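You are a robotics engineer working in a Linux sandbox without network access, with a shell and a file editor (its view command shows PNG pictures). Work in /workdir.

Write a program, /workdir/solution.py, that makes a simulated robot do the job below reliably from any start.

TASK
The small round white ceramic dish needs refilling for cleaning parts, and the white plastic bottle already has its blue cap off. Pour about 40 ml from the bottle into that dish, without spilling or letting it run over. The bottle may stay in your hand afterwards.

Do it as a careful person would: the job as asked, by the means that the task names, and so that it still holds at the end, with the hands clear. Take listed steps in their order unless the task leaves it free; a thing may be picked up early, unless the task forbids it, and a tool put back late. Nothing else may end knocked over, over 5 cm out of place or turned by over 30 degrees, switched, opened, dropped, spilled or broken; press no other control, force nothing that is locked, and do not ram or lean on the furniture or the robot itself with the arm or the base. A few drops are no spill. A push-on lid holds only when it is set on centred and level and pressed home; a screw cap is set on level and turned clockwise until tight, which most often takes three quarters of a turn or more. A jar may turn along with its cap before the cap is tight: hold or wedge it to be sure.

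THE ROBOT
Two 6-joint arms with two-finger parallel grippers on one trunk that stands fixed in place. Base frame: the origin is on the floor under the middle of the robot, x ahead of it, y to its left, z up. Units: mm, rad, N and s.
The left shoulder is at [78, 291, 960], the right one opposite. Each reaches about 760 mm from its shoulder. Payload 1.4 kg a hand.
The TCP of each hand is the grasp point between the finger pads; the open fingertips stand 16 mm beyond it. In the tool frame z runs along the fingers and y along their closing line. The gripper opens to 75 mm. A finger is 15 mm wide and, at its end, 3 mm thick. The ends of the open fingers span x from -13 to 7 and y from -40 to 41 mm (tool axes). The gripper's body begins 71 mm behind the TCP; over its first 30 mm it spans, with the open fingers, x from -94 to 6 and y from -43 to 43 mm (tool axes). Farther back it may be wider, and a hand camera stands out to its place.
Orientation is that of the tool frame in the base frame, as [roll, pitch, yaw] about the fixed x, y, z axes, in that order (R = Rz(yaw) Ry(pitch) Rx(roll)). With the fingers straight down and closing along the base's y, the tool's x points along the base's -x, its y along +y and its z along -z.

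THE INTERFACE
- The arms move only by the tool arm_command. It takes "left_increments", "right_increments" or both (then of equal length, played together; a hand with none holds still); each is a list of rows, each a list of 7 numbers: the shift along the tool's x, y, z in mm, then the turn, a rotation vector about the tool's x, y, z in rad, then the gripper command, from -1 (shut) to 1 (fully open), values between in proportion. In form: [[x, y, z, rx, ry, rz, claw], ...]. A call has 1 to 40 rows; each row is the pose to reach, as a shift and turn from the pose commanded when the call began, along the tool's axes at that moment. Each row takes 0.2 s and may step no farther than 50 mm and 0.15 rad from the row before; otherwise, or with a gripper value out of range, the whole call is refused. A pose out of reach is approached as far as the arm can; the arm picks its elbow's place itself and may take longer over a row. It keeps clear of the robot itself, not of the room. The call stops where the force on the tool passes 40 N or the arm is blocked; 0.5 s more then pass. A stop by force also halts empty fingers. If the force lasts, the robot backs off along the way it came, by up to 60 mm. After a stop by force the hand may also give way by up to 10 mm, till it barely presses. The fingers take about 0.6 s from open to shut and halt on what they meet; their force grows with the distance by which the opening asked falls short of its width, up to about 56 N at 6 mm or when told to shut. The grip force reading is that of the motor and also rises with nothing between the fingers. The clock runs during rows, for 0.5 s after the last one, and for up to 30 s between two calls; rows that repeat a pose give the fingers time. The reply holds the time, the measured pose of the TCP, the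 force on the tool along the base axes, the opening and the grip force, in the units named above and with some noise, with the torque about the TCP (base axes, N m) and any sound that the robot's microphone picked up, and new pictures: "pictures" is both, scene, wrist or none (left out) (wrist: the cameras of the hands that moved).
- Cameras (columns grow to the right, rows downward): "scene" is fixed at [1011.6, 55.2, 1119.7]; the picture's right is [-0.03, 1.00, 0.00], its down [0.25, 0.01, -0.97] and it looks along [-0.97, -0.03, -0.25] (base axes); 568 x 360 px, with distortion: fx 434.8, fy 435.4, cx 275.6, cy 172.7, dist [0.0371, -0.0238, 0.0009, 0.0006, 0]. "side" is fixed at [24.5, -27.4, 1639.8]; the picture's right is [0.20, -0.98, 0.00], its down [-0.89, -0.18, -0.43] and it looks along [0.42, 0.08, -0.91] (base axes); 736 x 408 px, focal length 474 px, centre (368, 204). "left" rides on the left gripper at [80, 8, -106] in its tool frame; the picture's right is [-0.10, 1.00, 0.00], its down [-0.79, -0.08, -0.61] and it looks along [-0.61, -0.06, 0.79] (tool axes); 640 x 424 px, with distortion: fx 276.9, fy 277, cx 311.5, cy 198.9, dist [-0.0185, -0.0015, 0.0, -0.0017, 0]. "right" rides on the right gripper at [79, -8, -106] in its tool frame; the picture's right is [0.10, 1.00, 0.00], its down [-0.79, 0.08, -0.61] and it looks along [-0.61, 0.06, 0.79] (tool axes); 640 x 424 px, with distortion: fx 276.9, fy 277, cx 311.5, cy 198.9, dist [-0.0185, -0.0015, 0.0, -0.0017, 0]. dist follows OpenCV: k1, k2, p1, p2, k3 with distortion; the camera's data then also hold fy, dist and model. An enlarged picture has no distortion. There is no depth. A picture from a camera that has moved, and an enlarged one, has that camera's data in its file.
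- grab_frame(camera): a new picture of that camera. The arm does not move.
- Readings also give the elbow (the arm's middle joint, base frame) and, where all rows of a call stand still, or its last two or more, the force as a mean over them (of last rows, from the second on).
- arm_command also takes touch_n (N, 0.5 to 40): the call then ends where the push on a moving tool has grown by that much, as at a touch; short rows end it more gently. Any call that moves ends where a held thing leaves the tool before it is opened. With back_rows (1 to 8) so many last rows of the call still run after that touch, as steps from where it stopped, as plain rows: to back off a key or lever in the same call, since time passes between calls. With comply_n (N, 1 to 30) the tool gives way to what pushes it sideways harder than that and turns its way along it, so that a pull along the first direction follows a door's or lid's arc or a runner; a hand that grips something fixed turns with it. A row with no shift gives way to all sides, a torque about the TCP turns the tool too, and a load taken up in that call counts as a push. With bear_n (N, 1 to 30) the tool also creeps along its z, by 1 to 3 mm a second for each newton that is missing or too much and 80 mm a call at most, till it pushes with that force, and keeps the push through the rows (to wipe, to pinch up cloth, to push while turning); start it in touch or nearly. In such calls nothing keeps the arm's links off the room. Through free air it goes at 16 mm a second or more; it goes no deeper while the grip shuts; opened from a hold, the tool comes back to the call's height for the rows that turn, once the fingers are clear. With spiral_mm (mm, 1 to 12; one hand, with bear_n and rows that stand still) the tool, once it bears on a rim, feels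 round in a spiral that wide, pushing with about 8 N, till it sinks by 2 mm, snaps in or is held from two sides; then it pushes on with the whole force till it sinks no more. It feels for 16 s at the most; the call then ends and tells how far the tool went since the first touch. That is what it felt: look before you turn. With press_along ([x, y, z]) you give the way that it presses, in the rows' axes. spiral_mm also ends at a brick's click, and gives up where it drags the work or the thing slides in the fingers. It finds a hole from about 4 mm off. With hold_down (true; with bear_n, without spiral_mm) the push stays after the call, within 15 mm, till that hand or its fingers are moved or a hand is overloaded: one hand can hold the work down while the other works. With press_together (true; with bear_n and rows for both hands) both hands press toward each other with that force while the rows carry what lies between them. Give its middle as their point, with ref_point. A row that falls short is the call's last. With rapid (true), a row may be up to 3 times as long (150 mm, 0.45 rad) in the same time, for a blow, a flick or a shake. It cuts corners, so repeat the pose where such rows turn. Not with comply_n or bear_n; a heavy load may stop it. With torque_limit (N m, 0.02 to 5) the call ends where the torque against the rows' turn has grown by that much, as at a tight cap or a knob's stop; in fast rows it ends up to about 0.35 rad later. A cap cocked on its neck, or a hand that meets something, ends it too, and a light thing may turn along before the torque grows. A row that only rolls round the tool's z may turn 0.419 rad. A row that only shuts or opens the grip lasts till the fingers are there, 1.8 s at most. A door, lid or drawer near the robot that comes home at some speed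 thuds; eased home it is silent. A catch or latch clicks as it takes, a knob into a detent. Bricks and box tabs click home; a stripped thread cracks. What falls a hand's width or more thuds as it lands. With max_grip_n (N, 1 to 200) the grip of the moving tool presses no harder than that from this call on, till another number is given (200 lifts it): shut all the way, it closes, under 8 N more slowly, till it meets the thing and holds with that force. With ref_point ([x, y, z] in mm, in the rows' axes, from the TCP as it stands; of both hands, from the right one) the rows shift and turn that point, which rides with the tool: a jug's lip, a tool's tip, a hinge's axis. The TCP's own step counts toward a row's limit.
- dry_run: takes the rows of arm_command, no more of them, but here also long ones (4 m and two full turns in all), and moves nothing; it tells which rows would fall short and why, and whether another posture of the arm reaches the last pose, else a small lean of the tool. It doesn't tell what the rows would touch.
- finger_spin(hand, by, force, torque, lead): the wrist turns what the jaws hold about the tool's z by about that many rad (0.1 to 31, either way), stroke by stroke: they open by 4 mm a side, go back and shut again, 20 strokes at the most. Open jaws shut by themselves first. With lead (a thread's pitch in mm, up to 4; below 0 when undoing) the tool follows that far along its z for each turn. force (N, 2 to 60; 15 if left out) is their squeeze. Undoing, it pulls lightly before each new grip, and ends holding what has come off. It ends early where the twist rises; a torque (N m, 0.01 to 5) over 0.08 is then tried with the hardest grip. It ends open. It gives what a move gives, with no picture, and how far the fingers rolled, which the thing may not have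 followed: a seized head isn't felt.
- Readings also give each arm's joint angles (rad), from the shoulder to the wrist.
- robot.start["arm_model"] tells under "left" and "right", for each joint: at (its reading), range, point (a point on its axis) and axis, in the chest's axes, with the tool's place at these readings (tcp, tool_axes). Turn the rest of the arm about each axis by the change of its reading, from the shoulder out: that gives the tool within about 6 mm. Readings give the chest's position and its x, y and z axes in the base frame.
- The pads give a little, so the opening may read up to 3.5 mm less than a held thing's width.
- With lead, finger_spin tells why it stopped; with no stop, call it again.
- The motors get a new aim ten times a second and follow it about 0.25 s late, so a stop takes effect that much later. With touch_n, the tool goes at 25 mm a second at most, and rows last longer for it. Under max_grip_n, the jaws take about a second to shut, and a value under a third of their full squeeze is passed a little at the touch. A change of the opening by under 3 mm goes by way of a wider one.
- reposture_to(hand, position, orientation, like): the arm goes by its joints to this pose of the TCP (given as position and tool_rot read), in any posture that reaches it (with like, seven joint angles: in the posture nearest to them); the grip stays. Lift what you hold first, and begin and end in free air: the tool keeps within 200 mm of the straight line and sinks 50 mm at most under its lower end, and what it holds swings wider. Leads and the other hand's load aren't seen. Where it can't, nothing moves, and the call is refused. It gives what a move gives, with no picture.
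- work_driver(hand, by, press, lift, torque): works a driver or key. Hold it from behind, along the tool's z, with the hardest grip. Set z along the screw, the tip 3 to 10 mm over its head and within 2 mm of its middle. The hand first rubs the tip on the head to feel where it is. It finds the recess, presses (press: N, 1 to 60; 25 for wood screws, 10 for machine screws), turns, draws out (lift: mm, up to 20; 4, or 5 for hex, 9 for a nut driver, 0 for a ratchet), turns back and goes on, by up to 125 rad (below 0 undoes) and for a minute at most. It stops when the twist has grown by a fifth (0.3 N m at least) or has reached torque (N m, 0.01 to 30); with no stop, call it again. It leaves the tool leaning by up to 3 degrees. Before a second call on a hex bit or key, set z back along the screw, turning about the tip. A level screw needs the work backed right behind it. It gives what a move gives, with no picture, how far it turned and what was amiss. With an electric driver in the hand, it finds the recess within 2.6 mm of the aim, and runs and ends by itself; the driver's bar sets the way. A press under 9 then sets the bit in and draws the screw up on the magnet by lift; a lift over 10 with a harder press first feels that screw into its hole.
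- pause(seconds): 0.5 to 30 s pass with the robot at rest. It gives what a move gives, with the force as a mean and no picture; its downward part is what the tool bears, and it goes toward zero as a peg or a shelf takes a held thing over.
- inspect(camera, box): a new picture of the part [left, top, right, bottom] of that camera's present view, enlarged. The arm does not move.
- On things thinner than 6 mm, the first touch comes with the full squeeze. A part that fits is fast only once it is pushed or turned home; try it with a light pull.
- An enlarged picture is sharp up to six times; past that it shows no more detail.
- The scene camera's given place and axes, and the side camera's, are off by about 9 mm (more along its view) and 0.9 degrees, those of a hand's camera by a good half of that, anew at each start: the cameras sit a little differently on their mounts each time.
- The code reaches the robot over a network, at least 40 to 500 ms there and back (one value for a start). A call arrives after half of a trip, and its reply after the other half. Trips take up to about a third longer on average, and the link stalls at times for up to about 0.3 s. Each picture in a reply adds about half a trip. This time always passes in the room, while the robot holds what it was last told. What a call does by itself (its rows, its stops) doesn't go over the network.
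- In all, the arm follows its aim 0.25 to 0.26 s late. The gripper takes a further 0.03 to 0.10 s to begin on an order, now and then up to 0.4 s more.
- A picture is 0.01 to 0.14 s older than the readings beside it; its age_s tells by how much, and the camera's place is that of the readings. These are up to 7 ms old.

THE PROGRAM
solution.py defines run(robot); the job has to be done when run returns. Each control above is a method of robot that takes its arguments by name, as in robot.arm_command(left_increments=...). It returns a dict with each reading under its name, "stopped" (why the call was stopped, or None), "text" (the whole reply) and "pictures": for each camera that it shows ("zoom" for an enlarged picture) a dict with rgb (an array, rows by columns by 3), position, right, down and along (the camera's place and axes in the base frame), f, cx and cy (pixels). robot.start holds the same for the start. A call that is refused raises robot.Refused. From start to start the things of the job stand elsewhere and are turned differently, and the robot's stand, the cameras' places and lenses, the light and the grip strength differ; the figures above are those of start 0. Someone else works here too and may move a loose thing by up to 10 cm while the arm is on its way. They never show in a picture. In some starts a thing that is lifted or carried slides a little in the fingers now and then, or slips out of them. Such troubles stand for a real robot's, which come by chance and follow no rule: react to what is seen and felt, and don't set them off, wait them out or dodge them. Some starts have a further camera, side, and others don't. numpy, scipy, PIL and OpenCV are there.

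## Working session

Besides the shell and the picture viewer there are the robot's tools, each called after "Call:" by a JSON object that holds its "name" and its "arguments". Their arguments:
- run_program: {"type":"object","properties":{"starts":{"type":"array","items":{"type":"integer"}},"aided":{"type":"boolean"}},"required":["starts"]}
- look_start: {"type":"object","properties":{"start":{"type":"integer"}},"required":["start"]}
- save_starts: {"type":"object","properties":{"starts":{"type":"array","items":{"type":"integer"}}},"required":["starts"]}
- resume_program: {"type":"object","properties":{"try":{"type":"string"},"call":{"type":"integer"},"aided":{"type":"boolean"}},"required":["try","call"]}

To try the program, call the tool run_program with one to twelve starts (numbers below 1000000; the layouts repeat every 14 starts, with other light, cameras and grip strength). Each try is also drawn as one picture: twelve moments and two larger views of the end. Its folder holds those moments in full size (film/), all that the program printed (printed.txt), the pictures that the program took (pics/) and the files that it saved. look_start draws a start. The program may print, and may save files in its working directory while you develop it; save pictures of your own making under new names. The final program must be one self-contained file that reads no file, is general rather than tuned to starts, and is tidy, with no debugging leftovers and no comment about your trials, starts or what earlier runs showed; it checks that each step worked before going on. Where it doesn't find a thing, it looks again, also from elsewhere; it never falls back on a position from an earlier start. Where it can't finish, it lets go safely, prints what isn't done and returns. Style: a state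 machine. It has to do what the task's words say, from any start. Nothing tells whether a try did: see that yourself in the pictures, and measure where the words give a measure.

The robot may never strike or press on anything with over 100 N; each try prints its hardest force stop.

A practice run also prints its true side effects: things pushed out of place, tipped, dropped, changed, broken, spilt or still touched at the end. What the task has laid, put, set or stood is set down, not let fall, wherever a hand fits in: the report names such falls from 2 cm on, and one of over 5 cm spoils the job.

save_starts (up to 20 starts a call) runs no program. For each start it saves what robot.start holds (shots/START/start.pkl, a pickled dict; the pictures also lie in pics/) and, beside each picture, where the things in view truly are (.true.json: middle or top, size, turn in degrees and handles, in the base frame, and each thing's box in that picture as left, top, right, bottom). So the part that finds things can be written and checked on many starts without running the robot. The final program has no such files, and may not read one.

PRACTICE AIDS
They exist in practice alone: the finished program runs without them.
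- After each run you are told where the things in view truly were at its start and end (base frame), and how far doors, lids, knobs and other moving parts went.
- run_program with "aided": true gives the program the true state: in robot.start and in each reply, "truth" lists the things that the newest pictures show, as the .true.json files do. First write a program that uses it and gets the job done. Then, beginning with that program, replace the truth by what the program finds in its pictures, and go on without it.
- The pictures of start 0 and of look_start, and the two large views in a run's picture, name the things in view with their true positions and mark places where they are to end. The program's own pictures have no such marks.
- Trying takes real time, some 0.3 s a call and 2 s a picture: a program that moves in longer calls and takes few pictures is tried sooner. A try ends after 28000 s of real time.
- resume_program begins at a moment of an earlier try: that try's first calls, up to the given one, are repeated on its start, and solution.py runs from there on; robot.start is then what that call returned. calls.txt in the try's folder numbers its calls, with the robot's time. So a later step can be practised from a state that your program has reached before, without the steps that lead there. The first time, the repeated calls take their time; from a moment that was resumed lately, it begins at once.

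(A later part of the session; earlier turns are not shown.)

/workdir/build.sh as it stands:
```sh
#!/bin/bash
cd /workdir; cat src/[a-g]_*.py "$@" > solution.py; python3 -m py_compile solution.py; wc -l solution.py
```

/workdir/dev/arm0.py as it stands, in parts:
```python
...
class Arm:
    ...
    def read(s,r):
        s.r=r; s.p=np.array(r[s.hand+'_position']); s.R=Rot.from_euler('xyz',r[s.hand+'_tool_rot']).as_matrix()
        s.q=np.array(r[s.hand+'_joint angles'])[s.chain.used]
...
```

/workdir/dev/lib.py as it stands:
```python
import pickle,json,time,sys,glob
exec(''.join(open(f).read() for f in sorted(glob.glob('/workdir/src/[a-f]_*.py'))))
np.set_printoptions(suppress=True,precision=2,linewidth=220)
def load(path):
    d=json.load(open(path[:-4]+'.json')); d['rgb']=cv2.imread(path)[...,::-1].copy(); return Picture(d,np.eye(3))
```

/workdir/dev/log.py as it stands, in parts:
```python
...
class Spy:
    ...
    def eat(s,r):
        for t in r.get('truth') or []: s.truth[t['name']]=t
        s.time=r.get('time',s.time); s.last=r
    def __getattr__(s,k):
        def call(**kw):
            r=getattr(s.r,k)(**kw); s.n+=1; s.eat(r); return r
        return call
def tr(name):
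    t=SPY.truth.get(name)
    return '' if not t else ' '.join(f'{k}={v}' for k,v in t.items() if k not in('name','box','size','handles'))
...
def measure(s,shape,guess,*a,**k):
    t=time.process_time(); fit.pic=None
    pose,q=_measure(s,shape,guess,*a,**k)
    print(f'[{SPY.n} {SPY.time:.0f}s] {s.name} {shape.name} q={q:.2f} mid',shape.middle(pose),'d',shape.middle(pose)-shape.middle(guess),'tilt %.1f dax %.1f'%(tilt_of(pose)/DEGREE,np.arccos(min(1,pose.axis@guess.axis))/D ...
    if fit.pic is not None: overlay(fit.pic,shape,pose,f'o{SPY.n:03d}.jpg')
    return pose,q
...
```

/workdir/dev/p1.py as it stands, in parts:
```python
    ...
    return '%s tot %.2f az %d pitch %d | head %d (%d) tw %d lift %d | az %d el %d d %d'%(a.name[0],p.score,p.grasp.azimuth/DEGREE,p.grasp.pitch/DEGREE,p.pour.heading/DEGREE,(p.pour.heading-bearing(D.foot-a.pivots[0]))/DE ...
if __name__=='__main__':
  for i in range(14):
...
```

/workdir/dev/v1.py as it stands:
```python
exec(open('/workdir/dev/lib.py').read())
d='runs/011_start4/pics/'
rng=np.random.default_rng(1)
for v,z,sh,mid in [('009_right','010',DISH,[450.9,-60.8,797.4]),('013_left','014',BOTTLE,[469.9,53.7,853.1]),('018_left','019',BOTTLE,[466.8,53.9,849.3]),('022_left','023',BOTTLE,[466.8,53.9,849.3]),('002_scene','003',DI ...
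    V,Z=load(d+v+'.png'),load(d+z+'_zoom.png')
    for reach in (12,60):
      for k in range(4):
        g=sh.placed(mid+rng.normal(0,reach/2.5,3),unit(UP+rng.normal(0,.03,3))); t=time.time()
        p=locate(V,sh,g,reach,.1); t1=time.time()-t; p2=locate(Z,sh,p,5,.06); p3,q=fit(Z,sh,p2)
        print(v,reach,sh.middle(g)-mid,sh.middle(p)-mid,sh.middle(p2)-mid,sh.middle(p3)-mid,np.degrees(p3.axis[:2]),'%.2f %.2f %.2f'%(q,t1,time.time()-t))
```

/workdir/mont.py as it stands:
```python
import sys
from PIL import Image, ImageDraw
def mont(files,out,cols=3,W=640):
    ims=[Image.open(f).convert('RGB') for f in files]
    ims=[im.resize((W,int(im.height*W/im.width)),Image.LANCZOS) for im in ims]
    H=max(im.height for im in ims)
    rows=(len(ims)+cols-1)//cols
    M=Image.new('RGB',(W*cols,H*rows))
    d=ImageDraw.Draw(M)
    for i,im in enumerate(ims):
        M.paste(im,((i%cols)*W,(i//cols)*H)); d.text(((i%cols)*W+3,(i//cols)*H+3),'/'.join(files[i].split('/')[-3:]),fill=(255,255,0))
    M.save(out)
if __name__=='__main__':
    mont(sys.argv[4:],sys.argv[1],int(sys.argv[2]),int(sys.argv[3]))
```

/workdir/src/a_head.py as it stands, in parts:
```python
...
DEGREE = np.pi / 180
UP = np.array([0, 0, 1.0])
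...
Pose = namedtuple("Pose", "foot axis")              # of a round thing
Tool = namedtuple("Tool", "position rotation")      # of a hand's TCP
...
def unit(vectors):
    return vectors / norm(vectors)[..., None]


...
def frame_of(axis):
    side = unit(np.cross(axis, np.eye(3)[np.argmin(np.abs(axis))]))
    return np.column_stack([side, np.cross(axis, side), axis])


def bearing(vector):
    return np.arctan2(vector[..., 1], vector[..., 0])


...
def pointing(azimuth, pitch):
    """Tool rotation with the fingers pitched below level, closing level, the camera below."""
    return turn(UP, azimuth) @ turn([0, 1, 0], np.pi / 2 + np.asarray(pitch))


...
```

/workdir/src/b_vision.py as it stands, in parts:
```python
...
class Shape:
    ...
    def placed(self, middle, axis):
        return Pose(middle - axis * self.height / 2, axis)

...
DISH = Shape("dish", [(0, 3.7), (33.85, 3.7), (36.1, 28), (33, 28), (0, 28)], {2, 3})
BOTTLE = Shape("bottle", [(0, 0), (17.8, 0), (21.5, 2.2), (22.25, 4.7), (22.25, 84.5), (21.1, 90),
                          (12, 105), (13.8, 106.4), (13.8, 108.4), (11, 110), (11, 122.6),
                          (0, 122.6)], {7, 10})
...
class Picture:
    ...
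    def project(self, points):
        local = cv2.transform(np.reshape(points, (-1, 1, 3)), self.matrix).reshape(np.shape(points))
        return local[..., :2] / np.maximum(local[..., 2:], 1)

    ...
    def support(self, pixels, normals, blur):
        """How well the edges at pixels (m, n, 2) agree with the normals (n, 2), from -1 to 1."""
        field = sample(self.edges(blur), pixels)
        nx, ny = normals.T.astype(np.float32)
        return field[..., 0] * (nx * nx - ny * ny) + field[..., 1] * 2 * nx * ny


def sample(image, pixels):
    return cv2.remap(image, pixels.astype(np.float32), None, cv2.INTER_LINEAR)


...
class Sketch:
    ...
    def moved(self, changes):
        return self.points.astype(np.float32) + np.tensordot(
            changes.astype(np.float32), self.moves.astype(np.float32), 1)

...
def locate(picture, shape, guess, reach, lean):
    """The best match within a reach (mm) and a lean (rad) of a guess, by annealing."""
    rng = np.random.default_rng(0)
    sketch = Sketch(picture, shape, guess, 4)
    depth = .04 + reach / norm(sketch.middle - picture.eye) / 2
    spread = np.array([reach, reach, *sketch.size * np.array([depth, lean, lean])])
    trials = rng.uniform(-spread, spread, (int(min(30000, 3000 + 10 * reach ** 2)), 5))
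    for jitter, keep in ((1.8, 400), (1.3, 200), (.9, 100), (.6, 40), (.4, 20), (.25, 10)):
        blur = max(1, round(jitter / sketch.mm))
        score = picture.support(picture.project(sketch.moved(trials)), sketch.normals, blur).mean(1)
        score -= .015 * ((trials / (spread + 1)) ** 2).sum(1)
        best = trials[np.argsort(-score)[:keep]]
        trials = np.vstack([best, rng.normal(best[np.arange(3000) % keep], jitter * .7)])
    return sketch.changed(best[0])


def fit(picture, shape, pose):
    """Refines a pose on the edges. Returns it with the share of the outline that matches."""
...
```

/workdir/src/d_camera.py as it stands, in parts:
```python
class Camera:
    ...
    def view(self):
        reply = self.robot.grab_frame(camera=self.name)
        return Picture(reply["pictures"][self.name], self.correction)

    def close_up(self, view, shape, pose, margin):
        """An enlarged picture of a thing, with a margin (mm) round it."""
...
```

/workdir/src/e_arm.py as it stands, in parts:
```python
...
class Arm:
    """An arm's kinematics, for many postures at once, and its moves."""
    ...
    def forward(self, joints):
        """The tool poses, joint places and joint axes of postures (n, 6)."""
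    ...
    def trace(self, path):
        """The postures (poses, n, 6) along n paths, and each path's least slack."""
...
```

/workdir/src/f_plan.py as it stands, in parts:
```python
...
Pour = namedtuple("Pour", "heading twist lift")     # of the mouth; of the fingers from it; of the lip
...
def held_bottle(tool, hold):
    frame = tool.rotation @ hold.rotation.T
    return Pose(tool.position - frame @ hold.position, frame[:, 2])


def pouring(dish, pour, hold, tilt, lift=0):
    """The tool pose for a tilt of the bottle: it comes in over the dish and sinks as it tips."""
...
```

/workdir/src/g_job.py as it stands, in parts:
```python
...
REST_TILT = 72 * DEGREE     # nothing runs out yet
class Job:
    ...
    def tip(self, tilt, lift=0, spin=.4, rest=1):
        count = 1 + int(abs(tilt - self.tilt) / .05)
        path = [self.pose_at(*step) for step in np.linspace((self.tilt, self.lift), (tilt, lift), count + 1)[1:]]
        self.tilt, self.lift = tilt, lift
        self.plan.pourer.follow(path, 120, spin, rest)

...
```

```bash
cd /workdir/src && python3 - <<'E'
s=open('b_vision.py').read()
s=s.replace('''        score = picture.support(picture.project(sketch.moved(trials)), sketch.normals, blur).mean(1)
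        score -= .015 * ((trials / (spread + 1)) ** 2).sum(1)
''','''        score = np.hstack([picture.support(picture.project(sketch.moved(batch)), sketch.normals, blur)
                           .mean(1) for batch in np.array_split(trials, len(trials) // 500)])
        score -= .015 * ((trials / (spread + 1)) ** 2).sum(1)
''').replace("int(min(30000, 3000 + 10 * reach ** 2))","int(3000 + 15 * reach ** 2)")
open('b_vision.py','w').write(s)
E
cd /workdir; OMP_NUM_THREADS=1 python3 dev/v1.py | awk '{print $1,$2,$(NF-2),$(NF-1),$NF}' | paste - - - - 
cat > dev/x1.py <<'E'
def after(job):
    cam=job.plan.watcher.camera; view=cam.view()
    for th in [86,88,90]:
        job.tip(REST_TILT,3); job.tip(78*DEGREE,0,rest=0)
        job.tip(th*DEGREE,0,spin=.12,rest=5)
        e=held_bottle(job.plan.pourer.aim,job.hold)
        cam.measure(BOTTLE,e,10)
        SPY.pause(seconds=3)
        cam.close_up(view,DISH,job.dish,10)
        job.tip(68*DEGREE,10)
        for k in range(3):
            SPY.pause(seconds=2.5)
            cam.close_up(view,DISH,job.dish,6)
    print('dish',job.dish,cam.correction.tolist())
    job.tip(0,30)
E
./build.sh dev/log.py dev/x1.py
```

```text
009_right 12 0.90 0.48 1.73	009_right 12 0.90 0.10 0.24	009_right 12 0.90 0.10 0.24	009_right 12 0.90 0.10 0.24
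009_right 60 0.90 0.29 0.71	009_right 60 0.90 0.38 0.50	009_right 60 0.90 0.39 0.52	009_right 60 0.90 0.36 0.49
013_left 12 0.82 0.13 0.33	013_left 12 0.82 0.08 0.17	013_left 12 0.82 0.07 0.16	013_left 12 0.82 0.08 0.17
013_left 60 0.82 0.25 0.34	013_left 60 0.82 0.27 0.36	013_left 60 0.82 0.25 0.35	013_left 60 0.82 0.29 0.40
018_left 12 0.73 0.17 0.38	018_left 12 0.73 0.09 0.18	018_left 12 0.73 0.07 0.16	018_left 12 0.72 0.08 0.17
018_left 60 0.41 0.32 0.44	018_left 60 0.73 0.29 0.38	018_left 60 0.73 0.25 0.34	018_left 60 0.73 0.28 0.37
022_left 12 0.60 0.20 0.41	022_left 12 0.60 0.10 0.42	022_left 12 0.60 0.13 0.36	022_left 12 0.60 0.10 0.25
022_left 60 0.60 0.43 0.55	022_left 60 0.60 0.63 0.73	022_left 60 0.37 0.28 0.37	022_left 60 0.38 0.33 0.42
002_scene 12 0.92 0.11 0.38	002_scene 12 0.92 0.09 0.22	002_scene 12 0.92 0.09 0.20	002_scene 12 0.92 0.09 0.23
002_scene 60 0.92 0.29 0.41	002_scene 60 0.92 0.28 0.39	002_scene 60 0.92 0.25 0.36	002_scene 60 0.92 0.27 0.38
005_scene 12 0.93 0.11 0.32	005_scene 12 0.93 0.08 0.18	005_scene 12 0.93 0.08 0.18	005_scene 12 0.93 0.08 0.19
005_scene 60 0.93 0.27 0.37	005_scene 60 0.93 0.28 0.37	005_scene 60 0.93 0.29 0.38	005_scene 60 0.93 0.29 0.38
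805 solution.py
```

Call:
{"name": "run_program", "arguments": {"starts": [4], "aided": true}}

```text
start 4: the program crashed; ended at 120 s after 74 calls; force stops 0; side effects: none; picture: runs/012_start4/film.png
truly, at the start (base frame, mm): alcohol bottle middle [475.0, 56.0, 841.0], turned 21.0 degrees; cleaning dish middle [461.0, -67.0, 794.0], turned 8.0 degrees; alcohol bottle cap middle [400.0, 120.0, 787.0], turned 90.0 degrees; orange right-turning propeller middle [611.0, -142.0, 783.0], turned -134.0 degrees
truly, at the end (base frame, mm): alcohol bottle middle [401.0, -83.0, 843.0], turned 102.0 degrees; cleaning dish middle [461.0, -67.0, 794.0], turned 8.0 degrees; alcohol bottle cap middle [400.0, 120.0, 787.0], turned 90.0 degrees; orange right-turning propeller middle [611.0, -142.0, 783.0], turned -134.0 degrees; capacitor middle [621.0, -251.0, 790.0], turned -170.0 degrees; orange left-turning propeller middle [626.0, 0.0, 783.0], turned -171.0 degrees; spare battery connector middle [663.0, -253.0, 784.0], turned 131.0 degrees; purple battery plug middle [689.0, -251.0, 784.0], turned 96.0 degrees; battery lead middle [676.0, -311.0, 790.0]; purple standoff middle [705.0, -254.0, 783.0], turned 90.0 degrees; battery lead middle [683.0, -311.0, 790.0]; purple flight battery middle [670.0, -395.0, 795.0], turned -92.0 degrees; battery checker middle [795.0, -318.0, 793.0], turned 90.0 degrees; transmitter model wheel middle [828.0, -22.0, 847.0], turned to -0.0 degrees (shut 0.0, open 360.0); drone transmitter middle [844.0, -21.0, 799.0], turned 93.0 degrees; white parts tray middle [776.0, 124.0, 797.0], turned 92.0 degrees
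truly, parts that move: transmitter model wheel turns from 0 (shut) to 360 (open) degrees: -0 at the start, -0 to -0 on the way, -0 at the end; arm switch turns from -16 (shut) to 16 (open) degrees: -16 at the start, -16 to -16 on the way, -16 at the end; beeper switch turns from -16 (shut) to 16 (open) degrees: -16 at the start, -16 to -16 on the way, -16 at the end
q=0.72 mid [465.7  54.  847.3] d [-0.6 -0.1 -0.8] tilt 2.7 dax 1.0 | centre=[475.0, 56.0, 841.0] yaw=21.0 tilt=0 foot_top_z=[780.0, 903.0] 0.4s
== check_hold [24 52s]
[26 52s] left bottle q=0.57 mid [464.3  52.5 847.1] d [-1.4 -1.5 -0.3] tilt 2.7 dax 0.2 | centre=[474.0, 54.0, 842.0] yaw=20.0 tilt=0 foot_top_z=[780.0, 903.0] 0.5s
   hold [ 8.4  2.5 69.7] [-0.  28.8 -0. ] 42.6
== check_hold [27 54s]
[29 54s] left bottle q=0.61 mid [461.1  55.7 887.1] d [-0.2 -0.1 -0.2] tilt 2.3 dax 0.2 | centre=[470.0, 56.0, 881.0] yaw=20.0 tilt=2 foot_top_z=[818.0, 943.0] 0.4s
   hold [ 8.6  2.6 69.9] [-0.  28.9 -0. ] 42.6
== carry [29 54s]
[34 63s] right dish q=0.90 mid [460.8 -67.7 786.3] d [-0.   0.1 -0.3] tilt 0.0 dax 0.0 | centre=[461.0, -67.0, 794.0] yaw=8.0 tilt=0 foot_top_z=[780.0, 808.0] 0.5s
== align [34 63s]
[36 63s] right bottle q=0.66 mid [412.1 -82.3 860.2] d [  8.5   3.4 -13.8] tilt 60.0 dax 4.1 | centre=[412.0, -82.0, 868.0] yaw=56.0 tilt=59 foot_top_z=[812.0, 924.0] 0.8s
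[39 67s] right bottle q=0.63 mid [408.5 -84.5 851.9] d [ 1.3 -0.  -0.5] tilt 65.5 dax 0.8 | centre=[408.0, -84.0, 860.0] yaw=61.0 tilt=65 foot_top_z=[807.0, 912.0] 0.4s
[42 69s] right bottle q=0.65 mid [405.6 -84.4 838. ] d [-0.2  0.5  0.6] tilt 71.3 dax 0.8 | centre=[405.0, -83.0, 845.0] yaw=68.0 tilt=71 foot_top_z=[798.0, 893.0] 0.4s
== pour [42 69s]
[48 75s] right bottle q=0.57 mid [404.4 -85.9 833.2] d [-1.1 -1.  -3.1] tilt 87.0 dax 2.3 | centre=[404.0, -86.0, 841.0] yaw=96.0 tilt=85 foot_top_z=[807.0, 876.0] 0.4s
[62 98s] right bottle q=0.54 mid [401.4 -84.2 834.7] d [-4.4  0.7 -3.7] tilt 88.7 dax 1.8 | centre=[401.0, -84.0, 842.0] yaw=101.0 tilt=87 foot_top_z=[811.0, 874.0] 0.4s
Traceback (most recent call last):
  File "solution.py", line 790, in run
    if 'after' in globals(): after(job)
                             ~~~~~^^^^^
  File "solution.py", line 795, in after
    job.tip(th*DEGREE,0,spin=.12,rest=5)
    ~~~~~~~^^^^^^^^^^^^^^^^^^^^^^^^^^^^^
  File "solution.py", line 710, in tip
    self.plan.pourer.follow(path, 120, spin, rest)
    ~~~~~~~~~~~~~~~~~~~~~~~^^^^^^^^^^^^^^^^^^^^^^^
  File "solution.py", line 433, in follow
    raise Trouble(f"the {self.name} arm stopped: {reply['stopped'] or 'out of reach'}")
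<run_path>.Trouble: the left arm stopped: out of reach
```

```bash
cd /workdir; head -22 runs/012_start4/printed.txt | cut -c1-200; ls runs/012_start4/pics | grep png | tail -22 | tr '\n' ' '; tail -5 runs/012_start4/calls.txt; python3 mont.py /tmp/m.png 3 560 runs/012_start4/o0{26,36,42,48,62}.jpg $(ls runs/012_start4/pics/*_right.png | tail -1) $(ls runs/012_start4/pics/*_zoom.png | tail -9 | sed -n '1p;2p;4p;6p;7p;9p')
```

```text
== look [0 0s]
[3 0s] scene dish q=0.92 mid [440.5 -49.6 808.3] d [13.  15.4 14.3] tilt 1.7 dax 1.7 | centre=[461.0, -67.0, 794.0] yaw=8.0 tilt=0 foot_top_z=[780.0, 808.0] 1.2s
[6 0s] scene bottle q=0.94 mid [457.   72.8 856.2] d [17.  12.8 14.9] tilt 1.3 dax 1.3 | centre=[475.0, 56.0, 841.0] yaw=21.0 tilt=0 foot_top_z=[780.0, 903.0] 0.6s
== choose [6 0s]
   plan left -0.82 grasp [-29.8  30. ] pour [ 17.4 -30. ] 5.3 [ 0.1  0.2  1.8  0.6  0.8 -1.7]
== watch [6 0s]
[9 33s] right dish q=0.90 mid [451.  -60.7 797.4] d [ 10.8 -11.1   3.4] tilt 3.5 dax 3.5 | centre=[461.0, -67.0, 794.0] yaw=8.0 tilt=0 foot_top_z=[780.0, 808.0] 0.9s
== reach [9 33s]
[12 38s] left bottle q=0.81 mid [470.   53.4 852.8] d [ 14.2 -20.3  11.5] tilt 2.0 dax 2.0 | centre=[475.0, 56.0, 841.0] yaw=21.0 tilt=0 foot_top_z=[780.0, 903.0] 0.6s
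[16 42s] left bottle q=0.72 mid [466.8  54.8 849.3] d [-3.1  1.5 -3.4] tilt 2.3 dax 0.8 | centre=[475.0, 56.0, 841.0] yaw=21.0 tilt=0 foot_top_z=[780.0, 903.0] 0.4s
[20 45s] left bottle q=0.61 mid [466.2  54.2 848.1] d [-0.6 -0.7 -1.2] tilt 3.4 dax 1.4 | centre=[475.0, 56.0, 841.0] yaw=21.0 tilt=0 foot_top_z=[780.0, 903.0] 0.4s
== grasp [21 48s]
[23 48s] left bottle q=0.72 mid [465.7  54.  847.3] d [-0.6 -0.1 -0.8] tilt 2.7 dax 1.0 | centre=[475.0, 56.0, 841.0] yaw=21.0 tilt=0 foot_top_z=[780.0, 903.0] 0.4s
== check_hold [24 52s]
[26 52s] left bottle q=0.57 mid [464.3  52.5 847.1] d [-1.4 -1.5 -0.3] tilt 2.7 dax 0.2 | centre=[474.0, 54.0, 842.0] yaw=20.0 tilt=0 foot_top_z=[780.0, 903.0] 0.5s
   hold [ 8.4  2.5 69.7] [-0.  28.8 -0. ] 42.6
== check_hold [27 54s]
[29 54s] left bottle q=0.61 mid [461.1  55.7 887.1] d [-0.2 -0.1 -0.2] tilt 2.3 dax 0.2 | centre=[470.0, 56.0, 881.0] yaw=20.0 tilt=2 foot_top_z=[818.0, 943.0] 0.4s
   hold [ 8.6  2.6 69.9] [-0.  28.9 -0. ] 42.6
== carry [29 54s]
[34 63s] right dish q=0.90 mid [460.8 -67.7 786.3] d [-0.   0.1 -0.3] tilt 0.0 dax 0.0 | centre=[461.0, -67.0, 794.0] yaw=8.0 tilt=0 foot_top_z=[780.0, 808.0] 0.5s
== align [34 63s]
033_zoom.png 039_right.png 040_zoom.png 041_right.png 042_zoom.png 044_right.png 045_zoom.png 048_right.png 049_zoom.png 050_right.png 055_right.png 056_zoom.png 058_zoom.png 062_zoom.png 065_zoom.png 067_zoom.png 072_right.png 073_zoom.png 076_zoom.png 080_zoom.png 082_zoom.png 085_zoom.png 70 114.1 s pause
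71 114.2 s inspect
72 115.5 s arm_command
73 116.7 s arm_command
74 119.6 s arm_command
```

View /tmp/m.png

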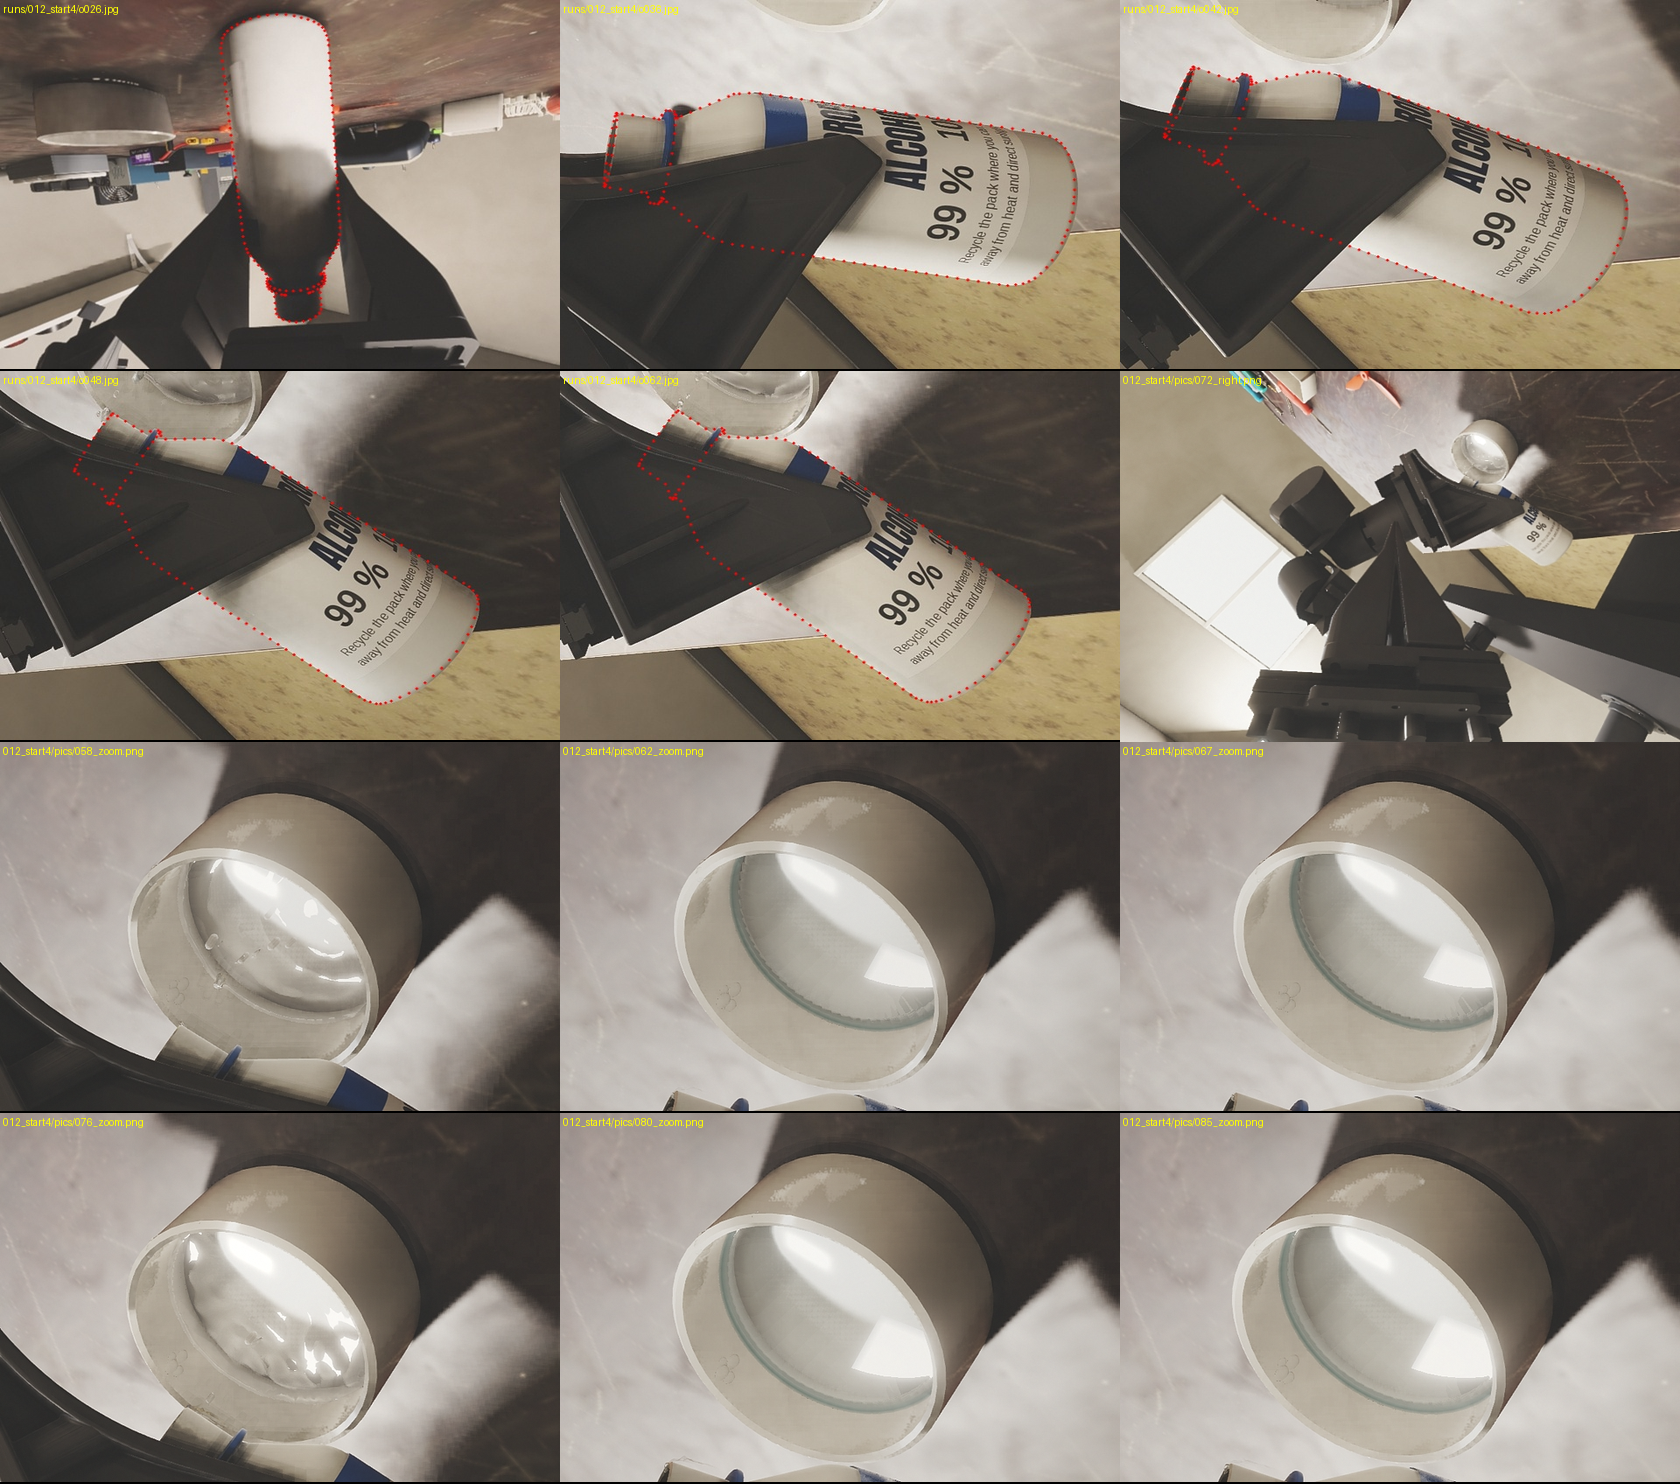

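```bash
cd /workdir; mkdir -p data/lv; cp -r runs/012_start4/pics data/lv/012; python3 - <<'E'
s=open('dev/log.py').read()
s=s.replace("r=getattr(s.r,k)(**kw); s.n+=1; s.eat(r); return r","""r=getattr(s.r,k)(**kw); s.n+=1; s.eat(r)
            for key in r:
                if 'reach' in key: print('   SHORT',key,r[key],r.get('left_joint angles'),r.get('right_joint angles'))
            return r""")
open('dev/log.py','w').write(s)
E
cat > /tmp/q.py <<'E'
exec(open('/workdir/dev/lib.py').read())
class R: pass
r=R(); r.start=pickle.load(open('/workdir/shots/4/start.pkl','rb'))
a=Arm(r,'left'); D=Pose(np.array([461,-67,780.]),UP); hold=Tool(np.array([8.6,2.6,69.9]),pointing(0,29*DEGREE))
pour=Pour(np.array([17.4*DEGREE]),np.array([-30*DEGREE]),5.3)
q,s=a.trace([pouring(D,pour,hold,t*DEGREE) for t in (0,30,60,80,85,90,94)]); print(q[:,0],s,a.limits.T)
print(a.forward(q[:,0])[1][-2])
E
python3 /tmp/q.py
```

```text
[[ 1.05  0.55  1.89 -0.18  2.27  0.49]
 [ 0.86  0.6   1.59  0.34  1.78  0.72]
 [ 0.68  0.88  1.17  0.73  1.29  0.77]
 [ 0.6   1.15  0.81  1.03  1.    0.77]
 [ 0.58  1.24  0.64  1.16  0.93  0.76]
 [ 0.57  1.43  0.29  1.39  0.86  0.75]
 [ 0.56  1.4   0.37  1.39  0.81  0.74]] [-1.] [[-2.58 -1.54  0.03 -1.54  0.03 -2.06]
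 [ 3.02  2.06  3.05  1.54  3.11  2.06]]
[[  60.    300.    919.1 ]
 [  76.85  289.2   960.  ]
 [ 296.83  148.12  997.18]
 [ 508.16   12.55 1021.12]
 [ 543.42  -10.02  948.4 ]
 [ 498.48   -8.51  920.38]]
```

```bash
cd /workdir; cat > dev/u1.py <<'E'
exec(open('/workdir/dev/lib.py').read())
def find_dish(pic):
    # guess from picture centre
    best=None
    for d in (280,320,360,400):
        g=DISH.placed(pic.eye+pic.axes[2]*d,UP)
        c=(pic.size/2-[pic.matrix[0,:3]@pic.axes[2],pic.matrix[1,:3]@pic.axes[2]])/pic.f
        g=DISH.placed(pic.eye+unit(pic.axes[2]+c@pic.axes[:2])*d,UP)
        p,q=fit(pic,DISH,locate(pic,DISH,locate(pic,DISH,g,15,.1),5,.06))
        if best is None or q>best[1]: best=p,q
    return best
def unwrap(pic,dish,half=1.3):
    fr=frame_of(dish.axis); away=bearing((dish.foot-pic.eye)@fr)
    h=np.arange(28,0,-.1); a=away+np.linspace(-half,half,500); r=33-(28-h)*.09
    P=np.stack(np.broadcast_arrays(r[:,None]*np.cos(a),r[:,None]*np.sin(a),h[:,None]),-1)
    return h,sample(pic.rgb,pic.project(dish.foot+P@fr.T))
if __name__=='__main__':
    out=[]
    for f in sys.argv[1:]:
        pic=load(f); d,q=find_dish(pic); h,im=unwrap(pic,d)
        c=(im[...,1]+im[...,2])/2-im[...,0]; c=c/im.mean(2)*100; prof=np.median(c,1); lum=np.median(im.mean(2),1)
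        print(f,q,d.foot,h[prof.argmax()],prof.max()-np.median(prof))
        g=np.full((len(h),150,3),255,np.uint8)
        for k in range(0,28,2): cv2.putText(g,str(k),(0,int((28-k)*10)+3),0,.3,(0,0,0))
        cv2.polylines(g,[np.column_stack([60+(prof-np.median(prof))*5,np.arange(len(h))]).astype(np.int32)],False,(0,150,150))
        cv2.polylines(g,[np.column_stack([100+(lum-np.median(lum)),np.arange(len(h))]).astype(np.int32)],False,(0,0,0))
        out.append(np.hstack([im.astype(np.uint8),g]))
    while len(out)%2: out.append(out[0]*0)
    cv2.imwrite('/tmp/m.png',np.vstack([np.hstack(out[i:i+2]) for i in range(0,len(out),2)])[...,::-1])
E
python3 dev/u1.py data/lv/012/{010,058,062,076,080,085}_zoom.png
```

```text
data/lv/012/010_zoom.png 0.8979057591623036 [450.28 -60.16 783.42] 28.0 3.8907833
data/lv/012/058_zoom.png 0.8298429319371727 [450.3  -59.49 783.67] 0.09999999999960352 2.288515
data/lv/012/062_zoom.png 0.9502617801047121 [450.27 -59.36 783.64] 9.399999999999736 11.022472
data/lv/012/076_zoom.png 0.8455497382198953 [450.19 -59.64 783.51] 2.399999999999636 2.9690351
data/lv/012/080_zoom.png 0.9528795811518325 [450.25 -59.56 783.49] 12.899999999999785 9.562876
data/lv/012/085_zoom.png 0.9424083769633508 [450.22 -59.54 783.54] 12.899999999999785 9.673708
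```

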